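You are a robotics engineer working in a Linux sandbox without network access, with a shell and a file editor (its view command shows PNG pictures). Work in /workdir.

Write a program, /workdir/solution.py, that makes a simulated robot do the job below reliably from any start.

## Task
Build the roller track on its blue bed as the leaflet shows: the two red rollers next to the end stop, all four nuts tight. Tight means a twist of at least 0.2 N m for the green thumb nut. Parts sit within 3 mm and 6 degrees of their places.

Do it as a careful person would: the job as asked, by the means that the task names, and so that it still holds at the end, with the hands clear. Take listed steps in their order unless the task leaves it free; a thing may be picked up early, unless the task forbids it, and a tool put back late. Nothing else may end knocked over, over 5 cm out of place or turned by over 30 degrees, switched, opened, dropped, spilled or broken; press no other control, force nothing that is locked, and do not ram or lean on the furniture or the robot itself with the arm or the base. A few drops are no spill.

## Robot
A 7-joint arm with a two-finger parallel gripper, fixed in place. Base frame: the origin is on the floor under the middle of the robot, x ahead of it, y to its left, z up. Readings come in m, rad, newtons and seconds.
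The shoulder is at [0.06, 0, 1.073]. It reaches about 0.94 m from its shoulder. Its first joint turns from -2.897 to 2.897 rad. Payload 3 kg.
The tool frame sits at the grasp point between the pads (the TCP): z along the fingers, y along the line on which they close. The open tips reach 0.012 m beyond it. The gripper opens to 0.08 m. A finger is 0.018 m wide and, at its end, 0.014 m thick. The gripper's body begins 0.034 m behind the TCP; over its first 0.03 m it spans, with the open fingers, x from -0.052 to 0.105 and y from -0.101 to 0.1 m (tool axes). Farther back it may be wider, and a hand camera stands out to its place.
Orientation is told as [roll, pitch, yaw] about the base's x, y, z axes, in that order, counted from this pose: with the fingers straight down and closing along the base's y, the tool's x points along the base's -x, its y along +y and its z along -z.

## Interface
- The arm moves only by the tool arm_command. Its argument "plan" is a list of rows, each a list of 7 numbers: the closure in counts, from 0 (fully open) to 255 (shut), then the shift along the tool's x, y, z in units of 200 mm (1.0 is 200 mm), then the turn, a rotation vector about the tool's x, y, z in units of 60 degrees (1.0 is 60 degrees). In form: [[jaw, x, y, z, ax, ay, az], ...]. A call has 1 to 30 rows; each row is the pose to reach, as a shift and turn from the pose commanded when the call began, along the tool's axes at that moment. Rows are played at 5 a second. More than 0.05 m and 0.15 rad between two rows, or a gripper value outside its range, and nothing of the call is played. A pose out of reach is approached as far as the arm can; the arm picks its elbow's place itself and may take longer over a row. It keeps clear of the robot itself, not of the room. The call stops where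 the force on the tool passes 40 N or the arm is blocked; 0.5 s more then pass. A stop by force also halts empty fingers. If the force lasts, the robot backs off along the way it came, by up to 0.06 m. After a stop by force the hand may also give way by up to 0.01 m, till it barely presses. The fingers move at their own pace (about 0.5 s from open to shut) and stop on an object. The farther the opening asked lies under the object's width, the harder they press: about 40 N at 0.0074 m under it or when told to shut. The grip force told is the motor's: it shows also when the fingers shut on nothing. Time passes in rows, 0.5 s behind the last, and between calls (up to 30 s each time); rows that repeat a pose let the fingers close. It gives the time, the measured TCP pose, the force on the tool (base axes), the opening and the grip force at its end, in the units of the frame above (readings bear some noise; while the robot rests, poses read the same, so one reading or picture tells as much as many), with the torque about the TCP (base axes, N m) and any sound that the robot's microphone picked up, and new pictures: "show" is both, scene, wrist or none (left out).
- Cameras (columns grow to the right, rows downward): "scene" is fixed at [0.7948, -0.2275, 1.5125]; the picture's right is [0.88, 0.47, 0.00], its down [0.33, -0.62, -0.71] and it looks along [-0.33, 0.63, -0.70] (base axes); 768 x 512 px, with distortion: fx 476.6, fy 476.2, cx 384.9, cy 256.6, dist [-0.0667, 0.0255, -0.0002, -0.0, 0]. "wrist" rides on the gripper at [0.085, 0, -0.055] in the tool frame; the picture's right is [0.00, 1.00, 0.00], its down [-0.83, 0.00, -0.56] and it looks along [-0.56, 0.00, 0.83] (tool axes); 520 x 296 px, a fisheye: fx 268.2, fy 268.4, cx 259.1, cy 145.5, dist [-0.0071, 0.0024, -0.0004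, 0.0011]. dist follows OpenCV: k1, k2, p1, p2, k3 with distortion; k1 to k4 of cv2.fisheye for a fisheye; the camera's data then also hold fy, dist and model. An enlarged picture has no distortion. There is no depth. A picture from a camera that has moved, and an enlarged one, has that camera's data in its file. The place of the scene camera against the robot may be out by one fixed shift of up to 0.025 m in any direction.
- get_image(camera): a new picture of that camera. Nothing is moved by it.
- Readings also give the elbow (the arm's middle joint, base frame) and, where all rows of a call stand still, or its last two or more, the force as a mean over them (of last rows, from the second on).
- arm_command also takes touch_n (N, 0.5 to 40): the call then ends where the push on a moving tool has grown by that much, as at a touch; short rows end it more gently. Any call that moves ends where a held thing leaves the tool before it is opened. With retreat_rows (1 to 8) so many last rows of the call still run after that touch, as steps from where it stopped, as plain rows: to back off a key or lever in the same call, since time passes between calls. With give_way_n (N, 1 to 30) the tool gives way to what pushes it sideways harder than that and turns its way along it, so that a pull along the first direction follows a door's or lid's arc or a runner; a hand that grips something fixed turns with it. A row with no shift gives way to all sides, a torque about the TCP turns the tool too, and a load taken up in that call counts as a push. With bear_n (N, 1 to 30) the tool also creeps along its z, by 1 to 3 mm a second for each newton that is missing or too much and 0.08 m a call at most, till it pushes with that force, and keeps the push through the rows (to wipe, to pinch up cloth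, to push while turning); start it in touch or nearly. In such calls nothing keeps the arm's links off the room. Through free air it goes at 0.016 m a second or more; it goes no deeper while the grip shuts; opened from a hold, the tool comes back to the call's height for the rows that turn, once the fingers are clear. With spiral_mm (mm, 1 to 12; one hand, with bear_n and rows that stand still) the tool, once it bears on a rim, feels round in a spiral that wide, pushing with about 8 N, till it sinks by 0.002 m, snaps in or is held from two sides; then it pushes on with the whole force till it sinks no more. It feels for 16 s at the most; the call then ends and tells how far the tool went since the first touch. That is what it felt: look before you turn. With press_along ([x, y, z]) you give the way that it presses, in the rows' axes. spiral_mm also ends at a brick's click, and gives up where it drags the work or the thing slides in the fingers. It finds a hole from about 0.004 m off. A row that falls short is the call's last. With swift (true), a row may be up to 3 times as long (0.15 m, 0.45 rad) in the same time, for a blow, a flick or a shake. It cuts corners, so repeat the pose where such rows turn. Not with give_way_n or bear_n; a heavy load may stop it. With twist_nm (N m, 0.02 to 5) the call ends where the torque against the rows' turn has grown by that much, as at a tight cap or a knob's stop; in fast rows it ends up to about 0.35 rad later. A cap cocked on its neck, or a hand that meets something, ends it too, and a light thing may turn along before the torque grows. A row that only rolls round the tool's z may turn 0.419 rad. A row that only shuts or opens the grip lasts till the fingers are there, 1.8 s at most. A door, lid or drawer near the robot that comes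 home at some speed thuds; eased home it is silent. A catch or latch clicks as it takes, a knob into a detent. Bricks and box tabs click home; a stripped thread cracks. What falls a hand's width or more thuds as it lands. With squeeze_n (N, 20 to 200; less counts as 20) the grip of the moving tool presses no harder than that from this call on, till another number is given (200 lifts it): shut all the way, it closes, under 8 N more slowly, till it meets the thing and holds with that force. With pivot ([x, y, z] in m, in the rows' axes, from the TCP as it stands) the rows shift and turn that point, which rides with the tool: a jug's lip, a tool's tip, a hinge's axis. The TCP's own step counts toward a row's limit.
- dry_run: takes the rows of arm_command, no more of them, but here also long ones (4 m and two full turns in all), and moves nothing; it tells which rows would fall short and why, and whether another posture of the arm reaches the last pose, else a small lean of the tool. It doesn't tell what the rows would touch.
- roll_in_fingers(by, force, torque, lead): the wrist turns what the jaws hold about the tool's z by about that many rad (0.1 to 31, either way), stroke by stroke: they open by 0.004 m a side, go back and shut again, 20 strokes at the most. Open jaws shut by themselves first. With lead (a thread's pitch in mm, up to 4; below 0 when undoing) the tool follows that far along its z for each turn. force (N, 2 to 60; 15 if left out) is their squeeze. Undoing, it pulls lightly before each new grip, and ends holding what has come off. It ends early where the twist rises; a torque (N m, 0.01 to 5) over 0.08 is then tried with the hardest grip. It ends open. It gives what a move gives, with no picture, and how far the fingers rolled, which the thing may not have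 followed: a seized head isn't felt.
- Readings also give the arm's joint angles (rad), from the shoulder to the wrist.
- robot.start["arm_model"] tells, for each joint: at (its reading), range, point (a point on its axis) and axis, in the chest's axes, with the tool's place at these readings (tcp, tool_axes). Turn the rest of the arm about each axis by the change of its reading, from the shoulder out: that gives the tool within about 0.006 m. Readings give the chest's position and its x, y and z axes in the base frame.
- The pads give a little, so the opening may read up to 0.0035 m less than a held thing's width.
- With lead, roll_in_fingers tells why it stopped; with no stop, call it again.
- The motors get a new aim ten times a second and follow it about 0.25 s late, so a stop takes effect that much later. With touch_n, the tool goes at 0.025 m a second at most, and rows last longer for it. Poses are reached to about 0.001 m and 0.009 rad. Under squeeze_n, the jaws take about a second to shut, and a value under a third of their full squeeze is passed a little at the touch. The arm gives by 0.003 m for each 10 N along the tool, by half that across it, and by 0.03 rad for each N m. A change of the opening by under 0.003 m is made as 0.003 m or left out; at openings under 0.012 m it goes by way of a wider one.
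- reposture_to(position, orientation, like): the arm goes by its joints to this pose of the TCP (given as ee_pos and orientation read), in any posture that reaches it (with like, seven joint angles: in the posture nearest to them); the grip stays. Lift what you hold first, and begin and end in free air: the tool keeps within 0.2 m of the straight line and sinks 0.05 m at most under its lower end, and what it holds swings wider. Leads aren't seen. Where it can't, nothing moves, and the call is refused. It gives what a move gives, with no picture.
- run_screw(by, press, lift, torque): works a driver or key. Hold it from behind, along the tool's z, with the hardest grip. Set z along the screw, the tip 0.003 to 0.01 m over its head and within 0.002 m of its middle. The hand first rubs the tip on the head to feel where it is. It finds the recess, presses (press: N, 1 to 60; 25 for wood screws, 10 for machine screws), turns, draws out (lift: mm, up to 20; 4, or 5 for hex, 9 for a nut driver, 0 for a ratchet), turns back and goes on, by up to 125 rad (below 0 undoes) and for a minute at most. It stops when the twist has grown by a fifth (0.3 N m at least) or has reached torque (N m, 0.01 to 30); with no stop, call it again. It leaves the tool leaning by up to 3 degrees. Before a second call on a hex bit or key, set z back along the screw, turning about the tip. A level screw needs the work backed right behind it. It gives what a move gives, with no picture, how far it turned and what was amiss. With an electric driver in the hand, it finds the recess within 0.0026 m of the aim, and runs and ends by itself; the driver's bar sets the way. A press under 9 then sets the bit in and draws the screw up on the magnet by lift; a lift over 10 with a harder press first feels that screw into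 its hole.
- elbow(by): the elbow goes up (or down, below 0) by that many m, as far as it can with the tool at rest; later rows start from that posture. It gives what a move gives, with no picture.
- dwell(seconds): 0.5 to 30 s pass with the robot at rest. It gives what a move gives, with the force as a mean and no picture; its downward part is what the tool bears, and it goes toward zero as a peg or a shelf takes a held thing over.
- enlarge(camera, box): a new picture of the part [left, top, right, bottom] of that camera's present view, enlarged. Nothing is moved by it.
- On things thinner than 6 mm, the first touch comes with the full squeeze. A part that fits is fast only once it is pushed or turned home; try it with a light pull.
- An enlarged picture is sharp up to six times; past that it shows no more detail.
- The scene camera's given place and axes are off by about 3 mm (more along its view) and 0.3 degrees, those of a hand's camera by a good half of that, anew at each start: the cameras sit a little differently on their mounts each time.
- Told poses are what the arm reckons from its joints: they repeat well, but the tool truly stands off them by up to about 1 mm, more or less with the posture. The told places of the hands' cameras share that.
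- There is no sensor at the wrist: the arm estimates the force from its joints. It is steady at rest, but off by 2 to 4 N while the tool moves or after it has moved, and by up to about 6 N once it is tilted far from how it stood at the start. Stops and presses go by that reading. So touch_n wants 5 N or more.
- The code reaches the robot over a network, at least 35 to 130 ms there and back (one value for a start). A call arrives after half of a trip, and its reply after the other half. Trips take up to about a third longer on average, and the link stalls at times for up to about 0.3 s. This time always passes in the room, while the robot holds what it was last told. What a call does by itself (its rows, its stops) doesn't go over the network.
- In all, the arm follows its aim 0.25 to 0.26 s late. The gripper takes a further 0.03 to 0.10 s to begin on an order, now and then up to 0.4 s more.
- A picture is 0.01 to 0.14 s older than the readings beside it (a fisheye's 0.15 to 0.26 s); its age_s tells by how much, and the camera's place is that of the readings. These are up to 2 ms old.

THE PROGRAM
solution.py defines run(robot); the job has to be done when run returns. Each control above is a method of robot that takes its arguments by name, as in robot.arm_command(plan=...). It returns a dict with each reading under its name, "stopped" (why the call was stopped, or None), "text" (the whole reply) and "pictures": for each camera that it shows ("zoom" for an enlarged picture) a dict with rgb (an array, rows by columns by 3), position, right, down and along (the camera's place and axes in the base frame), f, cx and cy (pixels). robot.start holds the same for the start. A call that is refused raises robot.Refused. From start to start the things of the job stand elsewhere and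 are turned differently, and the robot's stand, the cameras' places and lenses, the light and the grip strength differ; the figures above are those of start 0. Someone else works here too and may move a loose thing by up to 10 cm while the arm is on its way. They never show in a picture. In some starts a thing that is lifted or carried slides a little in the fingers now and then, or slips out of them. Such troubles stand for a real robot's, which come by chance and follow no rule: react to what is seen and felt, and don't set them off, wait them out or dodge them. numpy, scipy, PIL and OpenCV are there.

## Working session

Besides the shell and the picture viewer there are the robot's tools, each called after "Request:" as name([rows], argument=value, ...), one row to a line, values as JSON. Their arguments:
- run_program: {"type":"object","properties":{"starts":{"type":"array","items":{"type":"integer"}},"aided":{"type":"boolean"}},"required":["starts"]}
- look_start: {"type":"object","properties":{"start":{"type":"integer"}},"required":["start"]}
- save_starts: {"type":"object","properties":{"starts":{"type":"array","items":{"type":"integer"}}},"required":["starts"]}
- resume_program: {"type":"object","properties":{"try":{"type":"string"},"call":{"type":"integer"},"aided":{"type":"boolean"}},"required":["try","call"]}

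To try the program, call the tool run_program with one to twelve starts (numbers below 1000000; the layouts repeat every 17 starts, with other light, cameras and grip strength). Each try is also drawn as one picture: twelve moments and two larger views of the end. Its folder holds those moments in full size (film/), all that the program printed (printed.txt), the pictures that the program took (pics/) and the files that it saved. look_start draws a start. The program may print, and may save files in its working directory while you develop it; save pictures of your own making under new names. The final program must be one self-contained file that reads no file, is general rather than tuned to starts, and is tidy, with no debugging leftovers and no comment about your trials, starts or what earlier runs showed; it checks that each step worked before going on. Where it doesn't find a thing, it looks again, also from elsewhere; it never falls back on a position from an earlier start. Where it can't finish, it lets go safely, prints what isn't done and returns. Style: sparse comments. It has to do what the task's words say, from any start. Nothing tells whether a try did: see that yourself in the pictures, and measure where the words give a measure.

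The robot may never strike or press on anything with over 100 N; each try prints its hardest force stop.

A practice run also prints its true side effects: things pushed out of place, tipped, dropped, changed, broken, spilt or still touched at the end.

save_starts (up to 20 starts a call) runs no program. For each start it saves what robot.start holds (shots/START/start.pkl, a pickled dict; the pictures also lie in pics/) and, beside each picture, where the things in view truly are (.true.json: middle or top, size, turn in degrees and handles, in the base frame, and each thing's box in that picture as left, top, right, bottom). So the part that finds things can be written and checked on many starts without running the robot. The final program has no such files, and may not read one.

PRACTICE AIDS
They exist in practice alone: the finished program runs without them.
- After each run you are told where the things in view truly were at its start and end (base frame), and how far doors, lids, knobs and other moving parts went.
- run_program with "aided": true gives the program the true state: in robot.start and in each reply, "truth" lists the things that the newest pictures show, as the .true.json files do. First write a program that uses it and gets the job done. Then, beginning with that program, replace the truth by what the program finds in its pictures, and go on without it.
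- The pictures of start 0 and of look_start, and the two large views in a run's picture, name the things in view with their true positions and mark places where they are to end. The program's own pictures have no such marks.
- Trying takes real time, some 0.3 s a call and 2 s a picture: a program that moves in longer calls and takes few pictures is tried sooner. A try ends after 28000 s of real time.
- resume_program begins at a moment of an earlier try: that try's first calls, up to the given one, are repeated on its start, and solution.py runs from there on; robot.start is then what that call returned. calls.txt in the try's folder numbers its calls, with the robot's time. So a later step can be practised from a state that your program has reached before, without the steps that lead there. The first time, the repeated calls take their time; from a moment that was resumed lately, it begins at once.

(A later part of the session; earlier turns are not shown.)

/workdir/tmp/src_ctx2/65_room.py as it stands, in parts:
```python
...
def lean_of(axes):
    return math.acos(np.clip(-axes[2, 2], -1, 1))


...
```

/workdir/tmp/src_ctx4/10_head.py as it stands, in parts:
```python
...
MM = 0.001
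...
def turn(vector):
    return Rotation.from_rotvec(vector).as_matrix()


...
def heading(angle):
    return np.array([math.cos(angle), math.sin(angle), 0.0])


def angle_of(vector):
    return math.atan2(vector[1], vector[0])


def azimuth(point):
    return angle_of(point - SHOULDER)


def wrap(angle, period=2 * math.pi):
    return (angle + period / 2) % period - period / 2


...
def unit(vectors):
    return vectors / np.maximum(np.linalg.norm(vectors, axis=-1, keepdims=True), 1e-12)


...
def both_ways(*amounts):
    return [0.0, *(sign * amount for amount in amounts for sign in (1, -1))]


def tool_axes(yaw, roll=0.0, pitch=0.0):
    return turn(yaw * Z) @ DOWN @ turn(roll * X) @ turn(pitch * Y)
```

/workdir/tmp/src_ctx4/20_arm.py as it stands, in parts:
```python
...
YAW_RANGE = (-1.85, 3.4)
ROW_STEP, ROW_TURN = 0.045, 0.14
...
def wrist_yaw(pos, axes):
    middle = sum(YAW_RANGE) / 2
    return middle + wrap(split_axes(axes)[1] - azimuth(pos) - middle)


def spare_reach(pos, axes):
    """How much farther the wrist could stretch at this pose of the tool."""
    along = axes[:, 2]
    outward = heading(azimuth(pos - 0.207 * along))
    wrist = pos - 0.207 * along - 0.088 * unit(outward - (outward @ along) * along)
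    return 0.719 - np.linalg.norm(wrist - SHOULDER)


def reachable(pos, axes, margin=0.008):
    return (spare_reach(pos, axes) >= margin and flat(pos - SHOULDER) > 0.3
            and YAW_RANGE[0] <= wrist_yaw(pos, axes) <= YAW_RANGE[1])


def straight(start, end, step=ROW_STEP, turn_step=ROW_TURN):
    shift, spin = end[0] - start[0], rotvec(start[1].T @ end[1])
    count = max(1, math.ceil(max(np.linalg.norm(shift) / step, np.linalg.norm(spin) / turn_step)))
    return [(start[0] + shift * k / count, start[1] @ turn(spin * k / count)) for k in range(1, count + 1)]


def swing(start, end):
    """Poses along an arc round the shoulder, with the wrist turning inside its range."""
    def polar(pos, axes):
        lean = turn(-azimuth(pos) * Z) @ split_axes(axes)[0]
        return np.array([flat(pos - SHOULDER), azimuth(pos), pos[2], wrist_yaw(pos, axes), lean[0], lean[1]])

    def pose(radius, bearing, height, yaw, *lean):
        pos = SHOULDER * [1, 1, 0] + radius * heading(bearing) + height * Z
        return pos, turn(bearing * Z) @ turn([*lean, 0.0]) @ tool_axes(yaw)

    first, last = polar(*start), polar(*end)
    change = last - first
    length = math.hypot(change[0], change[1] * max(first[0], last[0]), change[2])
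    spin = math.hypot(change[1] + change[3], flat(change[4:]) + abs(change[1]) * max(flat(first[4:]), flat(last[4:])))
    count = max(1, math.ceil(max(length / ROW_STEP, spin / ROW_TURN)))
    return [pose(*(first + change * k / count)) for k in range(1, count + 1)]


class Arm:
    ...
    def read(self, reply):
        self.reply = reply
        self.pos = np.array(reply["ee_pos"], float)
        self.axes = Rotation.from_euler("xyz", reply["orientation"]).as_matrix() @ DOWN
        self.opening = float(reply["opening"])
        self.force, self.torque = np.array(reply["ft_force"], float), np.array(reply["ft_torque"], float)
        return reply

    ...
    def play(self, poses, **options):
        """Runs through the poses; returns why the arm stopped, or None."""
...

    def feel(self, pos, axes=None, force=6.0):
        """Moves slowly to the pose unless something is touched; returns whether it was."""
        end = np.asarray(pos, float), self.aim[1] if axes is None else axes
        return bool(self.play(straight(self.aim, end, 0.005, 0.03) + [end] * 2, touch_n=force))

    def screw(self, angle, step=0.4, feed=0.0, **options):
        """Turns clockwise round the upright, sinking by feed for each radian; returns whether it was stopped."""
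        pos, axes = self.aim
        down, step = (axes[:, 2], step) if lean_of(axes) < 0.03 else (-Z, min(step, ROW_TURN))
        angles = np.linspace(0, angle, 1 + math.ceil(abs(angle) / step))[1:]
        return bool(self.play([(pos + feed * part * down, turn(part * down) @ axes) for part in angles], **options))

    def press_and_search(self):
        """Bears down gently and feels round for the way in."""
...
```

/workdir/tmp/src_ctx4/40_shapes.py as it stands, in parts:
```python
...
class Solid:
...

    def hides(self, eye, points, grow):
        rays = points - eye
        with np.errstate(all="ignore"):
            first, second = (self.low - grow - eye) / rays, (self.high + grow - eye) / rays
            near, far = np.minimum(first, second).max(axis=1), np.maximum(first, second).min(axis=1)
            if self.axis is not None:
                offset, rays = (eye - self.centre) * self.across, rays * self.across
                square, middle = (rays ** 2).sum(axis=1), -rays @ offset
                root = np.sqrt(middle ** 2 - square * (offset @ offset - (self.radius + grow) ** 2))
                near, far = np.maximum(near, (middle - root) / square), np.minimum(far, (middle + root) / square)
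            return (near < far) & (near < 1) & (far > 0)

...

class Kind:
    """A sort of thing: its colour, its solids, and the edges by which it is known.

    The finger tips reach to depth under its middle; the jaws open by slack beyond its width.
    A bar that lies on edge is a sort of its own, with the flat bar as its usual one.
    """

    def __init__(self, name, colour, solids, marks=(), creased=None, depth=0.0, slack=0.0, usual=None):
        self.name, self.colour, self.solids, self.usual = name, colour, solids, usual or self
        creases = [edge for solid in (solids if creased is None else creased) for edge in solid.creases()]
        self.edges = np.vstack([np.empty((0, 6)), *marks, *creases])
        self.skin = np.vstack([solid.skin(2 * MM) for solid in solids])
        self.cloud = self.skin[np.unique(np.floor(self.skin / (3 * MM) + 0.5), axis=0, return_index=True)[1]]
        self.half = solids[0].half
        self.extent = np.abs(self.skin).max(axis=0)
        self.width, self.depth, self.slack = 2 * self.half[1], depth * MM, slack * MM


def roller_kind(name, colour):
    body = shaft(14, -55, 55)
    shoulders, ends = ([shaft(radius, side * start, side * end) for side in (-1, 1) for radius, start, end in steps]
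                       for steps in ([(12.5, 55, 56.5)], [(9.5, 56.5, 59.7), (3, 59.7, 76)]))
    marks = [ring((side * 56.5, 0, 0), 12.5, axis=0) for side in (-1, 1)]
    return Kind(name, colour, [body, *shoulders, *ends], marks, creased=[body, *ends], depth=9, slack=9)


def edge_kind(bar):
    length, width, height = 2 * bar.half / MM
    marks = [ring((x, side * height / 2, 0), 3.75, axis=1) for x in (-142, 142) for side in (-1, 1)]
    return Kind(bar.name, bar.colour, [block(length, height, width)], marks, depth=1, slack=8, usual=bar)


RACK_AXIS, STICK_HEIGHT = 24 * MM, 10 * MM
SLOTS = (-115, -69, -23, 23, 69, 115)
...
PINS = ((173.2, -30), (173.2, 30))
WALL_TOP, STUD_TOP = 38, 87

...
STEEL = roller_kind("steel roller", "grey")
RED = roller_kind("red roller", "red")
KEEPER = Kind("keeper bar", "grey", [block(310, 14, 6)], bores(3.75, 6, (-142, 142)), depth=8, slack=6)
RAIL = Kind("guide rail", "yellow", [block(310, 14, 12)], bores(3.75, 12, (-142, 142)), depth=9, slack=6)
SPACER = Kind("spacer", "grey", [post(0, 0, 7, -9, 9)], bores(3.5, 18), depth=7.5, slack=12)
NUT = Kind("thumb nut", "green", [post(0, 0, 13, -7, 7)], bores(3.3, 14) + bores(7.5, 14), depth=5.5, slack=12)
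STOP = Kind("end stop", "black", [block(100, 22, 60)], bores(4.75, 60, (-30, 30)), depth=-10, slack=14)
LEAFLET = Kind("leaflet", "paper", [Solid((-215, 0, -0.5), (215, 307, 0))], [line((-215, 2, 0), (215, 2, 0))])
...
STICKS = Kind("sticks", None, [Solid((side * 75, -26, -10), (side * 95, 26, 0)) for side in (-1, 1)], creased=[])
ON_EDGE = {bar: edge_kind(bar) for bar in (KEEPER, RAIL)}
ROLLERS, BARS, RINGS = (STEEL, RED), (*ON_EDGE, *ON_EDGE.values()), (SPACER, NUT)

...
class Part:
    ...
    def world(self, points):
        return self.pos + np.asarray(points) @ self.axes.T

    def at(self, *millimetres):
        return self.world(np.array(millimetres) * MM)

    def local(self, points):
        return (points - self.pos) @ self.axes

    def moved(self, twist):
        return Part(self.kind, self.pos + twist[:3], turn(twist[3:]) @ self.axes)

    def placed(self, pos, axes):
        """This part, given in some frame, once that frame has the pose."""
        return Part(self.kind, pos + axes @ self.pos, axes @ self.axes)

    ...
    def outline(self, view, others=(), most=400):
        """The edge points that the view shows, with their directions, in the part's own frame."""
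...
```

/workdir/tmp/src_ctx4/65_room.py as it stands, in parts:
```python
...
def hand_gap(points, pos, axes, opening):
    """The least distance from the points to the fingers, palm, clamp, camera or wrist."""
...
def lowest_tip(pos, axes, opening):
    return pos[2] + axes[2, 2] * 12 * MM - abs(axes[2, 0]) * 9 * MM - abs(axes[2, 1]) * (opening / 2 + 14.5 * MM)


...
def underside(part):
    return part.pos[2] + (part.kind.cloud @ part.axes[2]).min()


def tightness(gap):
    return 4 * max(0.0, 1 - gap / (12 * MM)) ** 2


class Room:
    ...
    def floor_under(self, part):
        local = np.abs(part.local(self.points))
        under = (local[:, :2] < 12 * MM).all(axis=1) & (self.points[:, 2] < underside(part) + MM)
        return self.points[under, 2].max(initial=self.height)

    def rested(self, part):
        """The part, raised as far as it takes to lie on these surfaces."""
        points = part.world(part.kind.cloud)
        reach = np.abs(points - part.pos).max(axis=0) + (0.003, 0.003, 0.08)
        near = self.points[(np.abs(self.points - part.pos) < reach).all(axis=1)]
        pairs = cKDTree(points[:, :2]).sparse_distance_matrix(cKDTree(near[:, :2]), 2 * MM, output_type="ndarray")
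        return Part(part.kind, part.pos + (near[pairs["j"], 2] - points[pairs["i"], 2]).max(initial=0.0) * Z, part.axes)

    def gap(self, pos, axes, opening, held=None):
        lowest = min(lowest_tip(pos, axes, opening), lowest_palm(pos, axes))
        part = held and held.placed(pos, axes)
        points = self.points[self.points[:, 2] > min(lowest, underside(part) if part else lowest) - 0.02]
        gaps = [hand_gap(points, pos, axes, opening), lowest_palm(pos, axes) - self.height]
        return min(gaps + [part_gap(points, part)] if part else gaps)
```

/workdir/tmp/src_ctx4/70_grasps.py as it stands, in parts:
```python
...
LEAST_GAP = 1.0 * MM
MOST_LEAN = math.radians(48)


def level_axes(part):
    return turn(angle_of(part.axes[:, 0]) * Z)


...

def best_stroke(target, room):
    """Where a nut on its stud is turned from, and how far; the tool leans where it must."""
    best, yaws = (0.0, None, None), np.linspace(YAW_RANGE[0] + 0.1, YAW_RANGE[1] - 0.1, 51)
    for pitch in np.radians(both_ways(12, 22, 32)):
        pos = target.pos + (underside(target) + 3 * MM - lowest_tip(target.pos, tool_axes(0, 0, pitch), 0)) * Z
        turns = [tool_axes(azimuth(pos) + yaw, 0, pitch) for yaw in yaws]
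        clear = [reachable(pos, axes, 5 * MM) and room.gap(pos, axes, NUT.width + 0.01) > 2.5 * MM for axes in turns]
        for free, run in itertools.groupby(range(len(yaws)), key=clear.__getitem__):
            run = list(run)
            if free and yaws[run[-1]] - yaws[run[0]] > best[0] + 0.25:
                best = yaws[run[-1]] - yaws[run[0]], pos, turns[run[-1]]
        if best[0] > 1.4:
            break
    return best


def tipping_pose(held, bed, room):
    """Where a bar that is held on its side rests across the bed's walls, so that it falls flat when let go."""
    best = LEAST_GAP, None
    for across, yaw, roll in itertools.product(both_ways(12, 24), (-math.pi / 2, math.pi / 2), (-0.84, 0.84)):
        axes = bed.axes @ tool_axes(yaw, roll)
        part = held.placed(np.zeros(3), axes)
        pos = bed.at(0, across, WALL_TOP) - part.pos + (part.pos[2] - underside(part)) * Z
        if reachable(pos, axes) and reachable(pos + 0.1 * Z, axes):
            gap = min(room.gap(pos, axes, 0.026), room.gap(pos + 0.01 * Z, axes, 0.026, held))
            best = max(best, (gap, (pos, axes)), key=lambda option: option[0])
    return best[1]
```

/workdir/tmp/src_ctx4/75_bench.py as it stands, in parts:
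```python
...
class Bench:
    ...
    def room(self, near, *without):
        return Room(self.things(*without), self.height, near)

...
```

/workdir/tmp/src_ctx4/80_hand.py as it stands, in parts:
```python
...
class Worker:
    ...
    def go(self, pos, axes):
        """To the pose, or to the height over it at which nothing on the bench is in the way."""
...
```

View /workdir/start0/pics/000_scene.png

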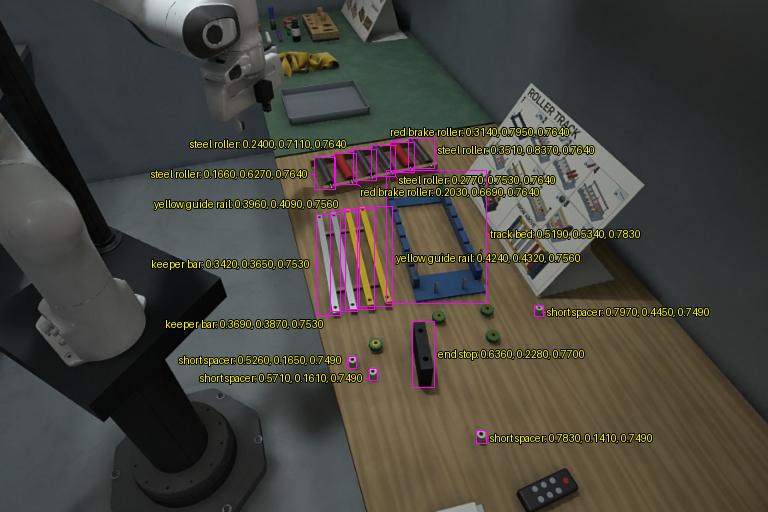

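```bash
cd /workdir; python3 - <<'E'
import re
def sub(path, old, new, count=1):
    s = open(path).read()
    assert s.count(old) >= 1, (path, old[:60])
    open(path, 'w').write(s.replace(old, new) if count == 0 else s.replace(old, new, count))
def cut(path, start, end, new):
    s = open(path).read(); a = s.index(start); b = s.index(end, a) if end else len(s)
    open(path, 'w').write(s[:a] + new + s[b:])

# ---- arm
p = 'src/20_arm.py'
sub(p, "def swing(start, end):", "def swing(start, end, step=ROW_STEP):")
sub(p, "max(length / ROW_STEP, spin / ROW_TURN)", "max(length / step, spin / ROW_TURN)")
cut(p, "    def feel(self", "    def screw(self", '''    def feel(self, pos, axes=None, force=6.0):
        """Moves slowly to the pose unless something bars the way; returns whether it did.

        The force reading wavers, so the move is taken up again for as long as it makes headway.
        """
        end, left = (np.asarray(pos, float), self.aim[1] if axes is None else axes), math.inf
        while self.play(straight(self.aim, end, 0.005, 0.03) + [end] * 2, touch_n=force):
            before, left = left, np.linalg.norm(end[0] - self.pos)
            if left < 3 * MM or left > before - 2 * MM:
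                return True
        return False

''')

# ---- shapes
p = 'src/40_shapes.py'
cut(p, "class Kind:", "        creases = [edge", '''class Kind:
    """A sort of thing: its colour, its solids, and the edges by which it is known.

    The finger tips reach to depth under its middle; the jaws open by slack beyond its width.
    A close picture of it bears out at least the share sure of its outline.
    """

    def __init__(self, name, colour, solids, marks=(), creased=None, depth=0.0, slack=0.0, sure=0.85):
        self.name, self.colour, self.solids, self.sure = name, colour, solids, sure
''')
sub(p, "self.width, self.depth, self.slack = 2 * self.half[1], depth * MM, slack * MM", "self.depth, self.slack = depth * MM, slack * MM")
sub(p, "depth=9, slack=9)", "depth=9, slack=9, sure=0.72)")
cut(p, "def edge_kind", "RACK_AXIS, STICK", "")
sub(p, "WALL_TOP, STUD_TOP = 38, 87", "WALL_TOP, ROLLER_TOP, STUD_TOP = 38, 48, 87")
sub(p, "depth=8, slack=6)", "depth=6.5, slack=6)")
sub(p, "depth=5.5, slack=12)", "depth=5.5, slack=12, sure=0.68)")
sub(p, "depth=-10, slack=14)", "depth=10, slack=14)")
sub(p, "ON_EDGE = {bar: edge_kind(bar) for bar in (KEEPER, RAIL)}\n", "")
sub(p, "(*ON_EDGE, *ON_EDGE.values())", "(KEEPER, RAIL)")
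sub(p, '''    def hides(self, eye, points, grow):
        eye, points = self.local(eye)''', '''    def frame(self):
        """Its axes and half sizes, renamed so that the last points up and the first is the longer of the others."""
        order = [[2, 1, 0], [0, 2, 1], [0, 1, 2]][np.abs(self.axes[2]).argmax()]
        along, _, up = self.axes.T[order]
        up = up * np.sign(up[2])
        return np.c_[along, np.cross(up, along), up], self.kind.half[order]

    @property
    def yaw(self):
        return angle_of(self.frame()[0][:, 0])

    @property
    def upright(self):
        return np.abs(self.axes[2]).argmax() == 2

    @property
    def round(self):
        return self.kind in RINGS and self.upright

    def hides(self, eye, points, grow):
        eye, points = self.local(eye)''')

# ---- room
p = 'src/65_room.py'
cut(p, "    def rested(self, part):", "    def gap(self", '''    def rested(self, part):
        """The level part, raised and tilted along its length as it would come to lie on these surfaces."""
        points, (along, across, _) = part.world(part.kind.cloud), part.frame()[0].T
        reach = np.abs(points - part.pos).max(axis=0) + (0.003, 0.003, 0.08)
        near = self.points[(np.abs(self.points - part.pos) < reach).all(axis=1)]
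        pairs = cKDTree(points[:, :2]).sparse_distance_matrix(cKDTree(near[:, :2]), 2 * MM, output_type="ndarray")
        needs = self.height - points[:, 2]
        np.maximum.at(needs, pairs["i"], near[pairs["j"], 2] - points[pairs["i"], 2])
        slopes = np.array(both_ways(*np.arange(0.01, 0.5, 0.01)))
        lifts = (needs - slopes[:, None] * ((points - part.pos) @ along)).max(axis=1)
        return part.moved(np.r_[lifts.min() * Z, -math.atan(slopes[lifts.argmin()]) * across])

''')

# ---- grasps
p = 'src/70_grasps.py'
cut(p, "def level_axes(part):", "def best_stroke", '''def facing_axes(part):
    """The upright tool along the part, with the wrist well inside its range."""
    middle = azimuth(part.pos) + sum(YAW_RANGE) / 2
    return tool_axes(middle + wrap(part.yaw - middle, math.pi))


def jaw_width(part, across=Y):
    return 2 * part.kind.half[np.abs(across @ part.axes).argmax()]


def holds(part, floor):
    """Poses of the tool that grip the part above the floor, each with its cost."""
    kind, (frame, half) = part.kind, part.frame()
    rolls = both_ways(8, 15, 20, 24, 27, 30) if kind in ROLLERS else [0.0]
    slides = both_ways(*{STEEL: (10, 20, 35), RED: (10, 20, 35), RAIL: (25, 50), KEEPER: (46,), STOP: (20, 40)}.get(kind, (4,)))
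    backs = (0, 3, 6, 8) if kind in BARS else (0, 3)
    yaws = np.arange(24) * math.pi / 12 if part.round else np.arange(4) * math.pi / 2
    for yaw, roll, pitch in itertools.product(yaws, rolls, both_ways(10, 20, 30, 45)):
        axes = frame @ tool_axes(yaw, math.radians(roll), math.radians(pitch))
        width, along = jaw_width(part, axes[:, 1]), frame @ heading(yaw)
        if lean_of(axes) > MOST_LEAN or width > 0.065:
            continue
        for slide, back in itertools.product(slides, backs):
            if abs(slide) * MM < jaw_width(part, along) / 2 - 2 * MM and not (slide and part.round):
                middle = part.pos + slide * MM * along + max(0.0, half[2] - 10 * MM) * (kind is STOP) * frame[:, 2]
                pos = middle + (kind.depth - (12 + back) * MM) * axes[:, 2]
                sunk = max(0.0, floor + 1.5 * MM - lowest_tip(pos, axes, width + kind.slack))
                cost = (roll / 25) ** 2 + (pitch / 18) ** 2 + abs(pitch) / 10 * (kind in BARS) + back / (2 if kind is KEEPER else 0.75)
                cost += abs(slide) / (8 if kind is KEEPER else 20) + sunk / (10 * MM)
                yield cost, pos + sunk / axes[2, 2] * axes[:, 2], axes


def squared(held):
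    """The held part, in the tool's frame, as the pads line it up."""
    across = held.axes[:, np.abs(held.axes[1]).argmax()]
    hinge = np.cross(across * np.sign(across[1]), Y)
    return Part(held.kind, held.pos * [1, 0, 1], turn(unit(hinge) * math.asin(np.linalg.norm(hinge))) @ held.axes)


def tool_pose(held, target, spin=0.0):
    """Where the tool must be for the held part to lie at the target, spun about the upright."""
    axes = turn(spin * Z) @ target.axes @ held.axes.T
    return target.pos - axes @ held.pos, axes


def release_rise(held, target, pos, axes):
    """A keeper is let go above its seat, as the finger tips would meet the rollers."""
    return max(0.0, target.pos[2] - lowest_tip(pos, axes, jaw_width(held))) if held.kind is KEEPER else 0.0


def best_placing(held, target, room, near_yaw):
    """The cost and the spin about the upright at which the held part is best set at the target."""
    best = math.inf, None
    any_way = held.kind in RINGS or (held.kind is STOP and underside(target) < room.height + 4 * MM)
    options = [(spin, *tool_pose(held, target, spin)) for spin in np.arange(0, 24, 1 if any_way else 12) * math.pi / 12]
    for cost, spin, pos, axes in sorted((0.1 * abs(wrist_yaw(pos, axes) - near_yaw), spin, pos, axes) for spin, pos, axes in options):
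        pos = pos + release_rise(held, target, pos, axes) * Z
        if (cost < best[0] and lean_of(axes) <= MOST_LEAN and lowest_tip(pos, axes, jaw_width(held)) > room.height
                and reachable(pos, axes, 4 * MM) and reachable(pos + 0.07 * Z, axes, 2 * MM)):
            gap = room.gap(pos, axes, jaw_width(held) + 2 * MM)
            cost += tightness(gap) + 0.5 * tightness(spare_reach(pos, axes) / 2)
            if gap > 0 and cost < best[0]:
                best = cost, spin
    return best


def best_hold(part, room, near_yaw, use=lambda pos, axes: 0.0):
    """The pose in which the part is best taken, or None; use adds what a hold costs later on."""
    best, own = (math.inf, None), part.world(part.kind.cloud)
    options = [(cost + 0.1 * abs(wrist_yaw(pos, axes) - near_yaw), pos, axes)
               for cost, pos, axes in holds(part, room.floor_under(part)) if reachable(pos, axes, 5 * MM)]
    for cost, pos, axes in sorted(options, key=lambda option: option[0]):
        if cost >= best[0]:
            break
        gap = math.inf
        for offset in (0 * Z, -0.02 * axes[:, 2], -0.05 * axes[:, 2], 0.015 * Z, 0.04 * Z):
            if gap > LEAST_GAP and cost + tightness(gap) < best[0]:
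                gap = min(gap, room.gap(pos + offset, axes, jaw_width(part, axes[:, 1]) + part.kind.slack))
        cost += tightness(gap) + 0.5 * tightness(spare_reach(pos, axes) / 2)
        if gap > LEAST_GAP and cost < best[0] and hand_gap(own, pos, axes, 0.2) > 3 * MM:
            best = min(best, (cost + use(pos, axes), (pos, axes)), key=lambda option: option[0])
    return best[1]


''')
sub(p, "room.gap(pos, axes, NUT.width + 0.01)", "room.gap(pos, axes, NUT_OPENING)")
sub(p, "MOST_LEAN = math.radians(48)\n", "MOST_LEAN = math.radians(48)\nNUT_OPENING = 36 * MM\n")
cut(p, "def tipping_pose", None, '''def tipping_pose(held, bed, room, rollers):
    """Where a bar that is held on edge rests aslant on the bed's walls or on the rollers, to fall flat when let go."""
    best = 0.0, None
    yaws, top = ((0.0, math.pi), ROLLER_TOP + 1) if rollers else ((-math.pi / 2, math.pi / 2), WALL_TOP)
    for across, yaw, roll in itertools.product(both_ways(12, 24, 36), yaws, (-0.84, 0.84)):
        axes = bed.axes @ tool_axes(yaw, roll)
        part = held.placed(np.zeros(3), axes)
        pos = bed.at(0, across, top) - part.pos + (part.pos[2] - underside(part)) * Z
        if reachable(pos, axes) and reachable(pos + 0.1 * Z, axes):
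            opening = jaw_width(held) + (8 if rollers else 14) * MM
            gap = min(room.gap(pos, axes, opening), room.gap(pos + 0.01 * Z, axes, opening, held))
            best = max(best, (gap, (pos, axes, opening)), key=lambda option: option[0])
    return best[1]


def righted(place):
    """The fallen part at this place after a quarter turn toward upright, or so nearly one that it settles so."""
    frame, half = place.frame()
    for share, sign in itertools.product((0.0, 0.25, 0.5), (1, -1)):
        part = place.moved(np.r_[0, 0, 0, sign * (math.pi / 2 - share * math.atan2(half[2], half[0])) * frame[:, 1]])
        yield Part(part.kind, part.pos + (underside(place) - underside(part)) * Z, part.axes)
''')
E
grep -n "usual\|level_axes\|is_upright\|\.width\|ON_EDGE\|facing_yaw\|spins(" src/*.py | cut -c1-60 | wc -l
```

```text
22
```

```bash
cd /workdir; grep -n "usual\|level_axes\|is_upright\|\.width\|ON_EDGE\|facing_yaw\|spins(" src/*.py | cut -c1-90; grep -n "def " src/70_grasps.py
```

```text
src/75_bench.py:10:    """The ways in which a thing with this footprint may lie, the usual
src/75_bench.py:11:    kind, axes = part.kind.usual, level_axes(part)
src/75_bench.py:19:        guesses, shift, spin = [lying(kind, STICK_HEIGHT), lying(kind, 
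src/75_bench.py:24:        if all(raised.pos[2] > guess.pos[2] + 3 * MM for guess, _ in fo
src/75_bench.py:87:                self.leaflet, _ = fit(guess, chart.views, freedoms((50,
src/75_bench.py:100:            doubt = sum(other.kind.usual is kind and flat(other.pos - 
src/75_bench.py:103:            alike = [other for other in self.loose if other.kind.usual
src/75_bench.py:123:            return Part(CRADLE, part.pos, level_axes(part))
src/75_bench.py:125:            return Part(STICKS, part.pos - part.kind.half[2] * Z, leve
src/80_hand.py:22:    return -4 * MM < opening - kind.width < 1.5 * MM
src/80_hand.py:143:        arm.set_opening(kind.width + kind.slack)
src/80_hand.py:152:            arm.set_opening(kind.width + kind.slack)
src/80_hand.py:197:        opening, self.held = self.held.kind.width + (4 * MM if self.hel
src/85_job.py:49:        rings = sorted(filter(is_upright, bench.loose), key=lambda ring: 
src/85_job.py:68:        level = Part(BED, np.array([*bench.bed.pos[:2], bench.height]), l
src/85_job.py:77:        self.examine(part, hold[1] if hold else tool_axes(facing_yaw(part
src/85_job.py:115:        part.kind, part.axes = part.kind.usual, level_axes(tilted)
src/85_job.py:124:                self.examine(part, tool_axes(facing_yaw(part)))
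src/85_job.py:125:            if part.kind is not part.kind.usual:
src/85_job.py:174:        arm.set_opening(NUT.width + 10 * MM)
src/85_job.py:182:                arm.set_opening(NUT.width + 10 * MM)
src/85_job.py:190:            arm.set_opening(NUT.width + 10 * MM)
10:def facing_axes(part):
16:def jaw_width(part, across=Y):
20:def holds(part, floor):
42:def squared(held):
49:def tool_pose(held, target, spin=0.0):
55:def release_rise(held, target, pos, axes):
60:def best_placing(held, target, room, near_yaw):
76:def best_hold(part, room, near_yaw, use=lambda pos, axes: 0.0):
94:def best_stroke(target, room):
110:def tipping_pose(held, bed, room, rollers):
125:def righted(place):
```

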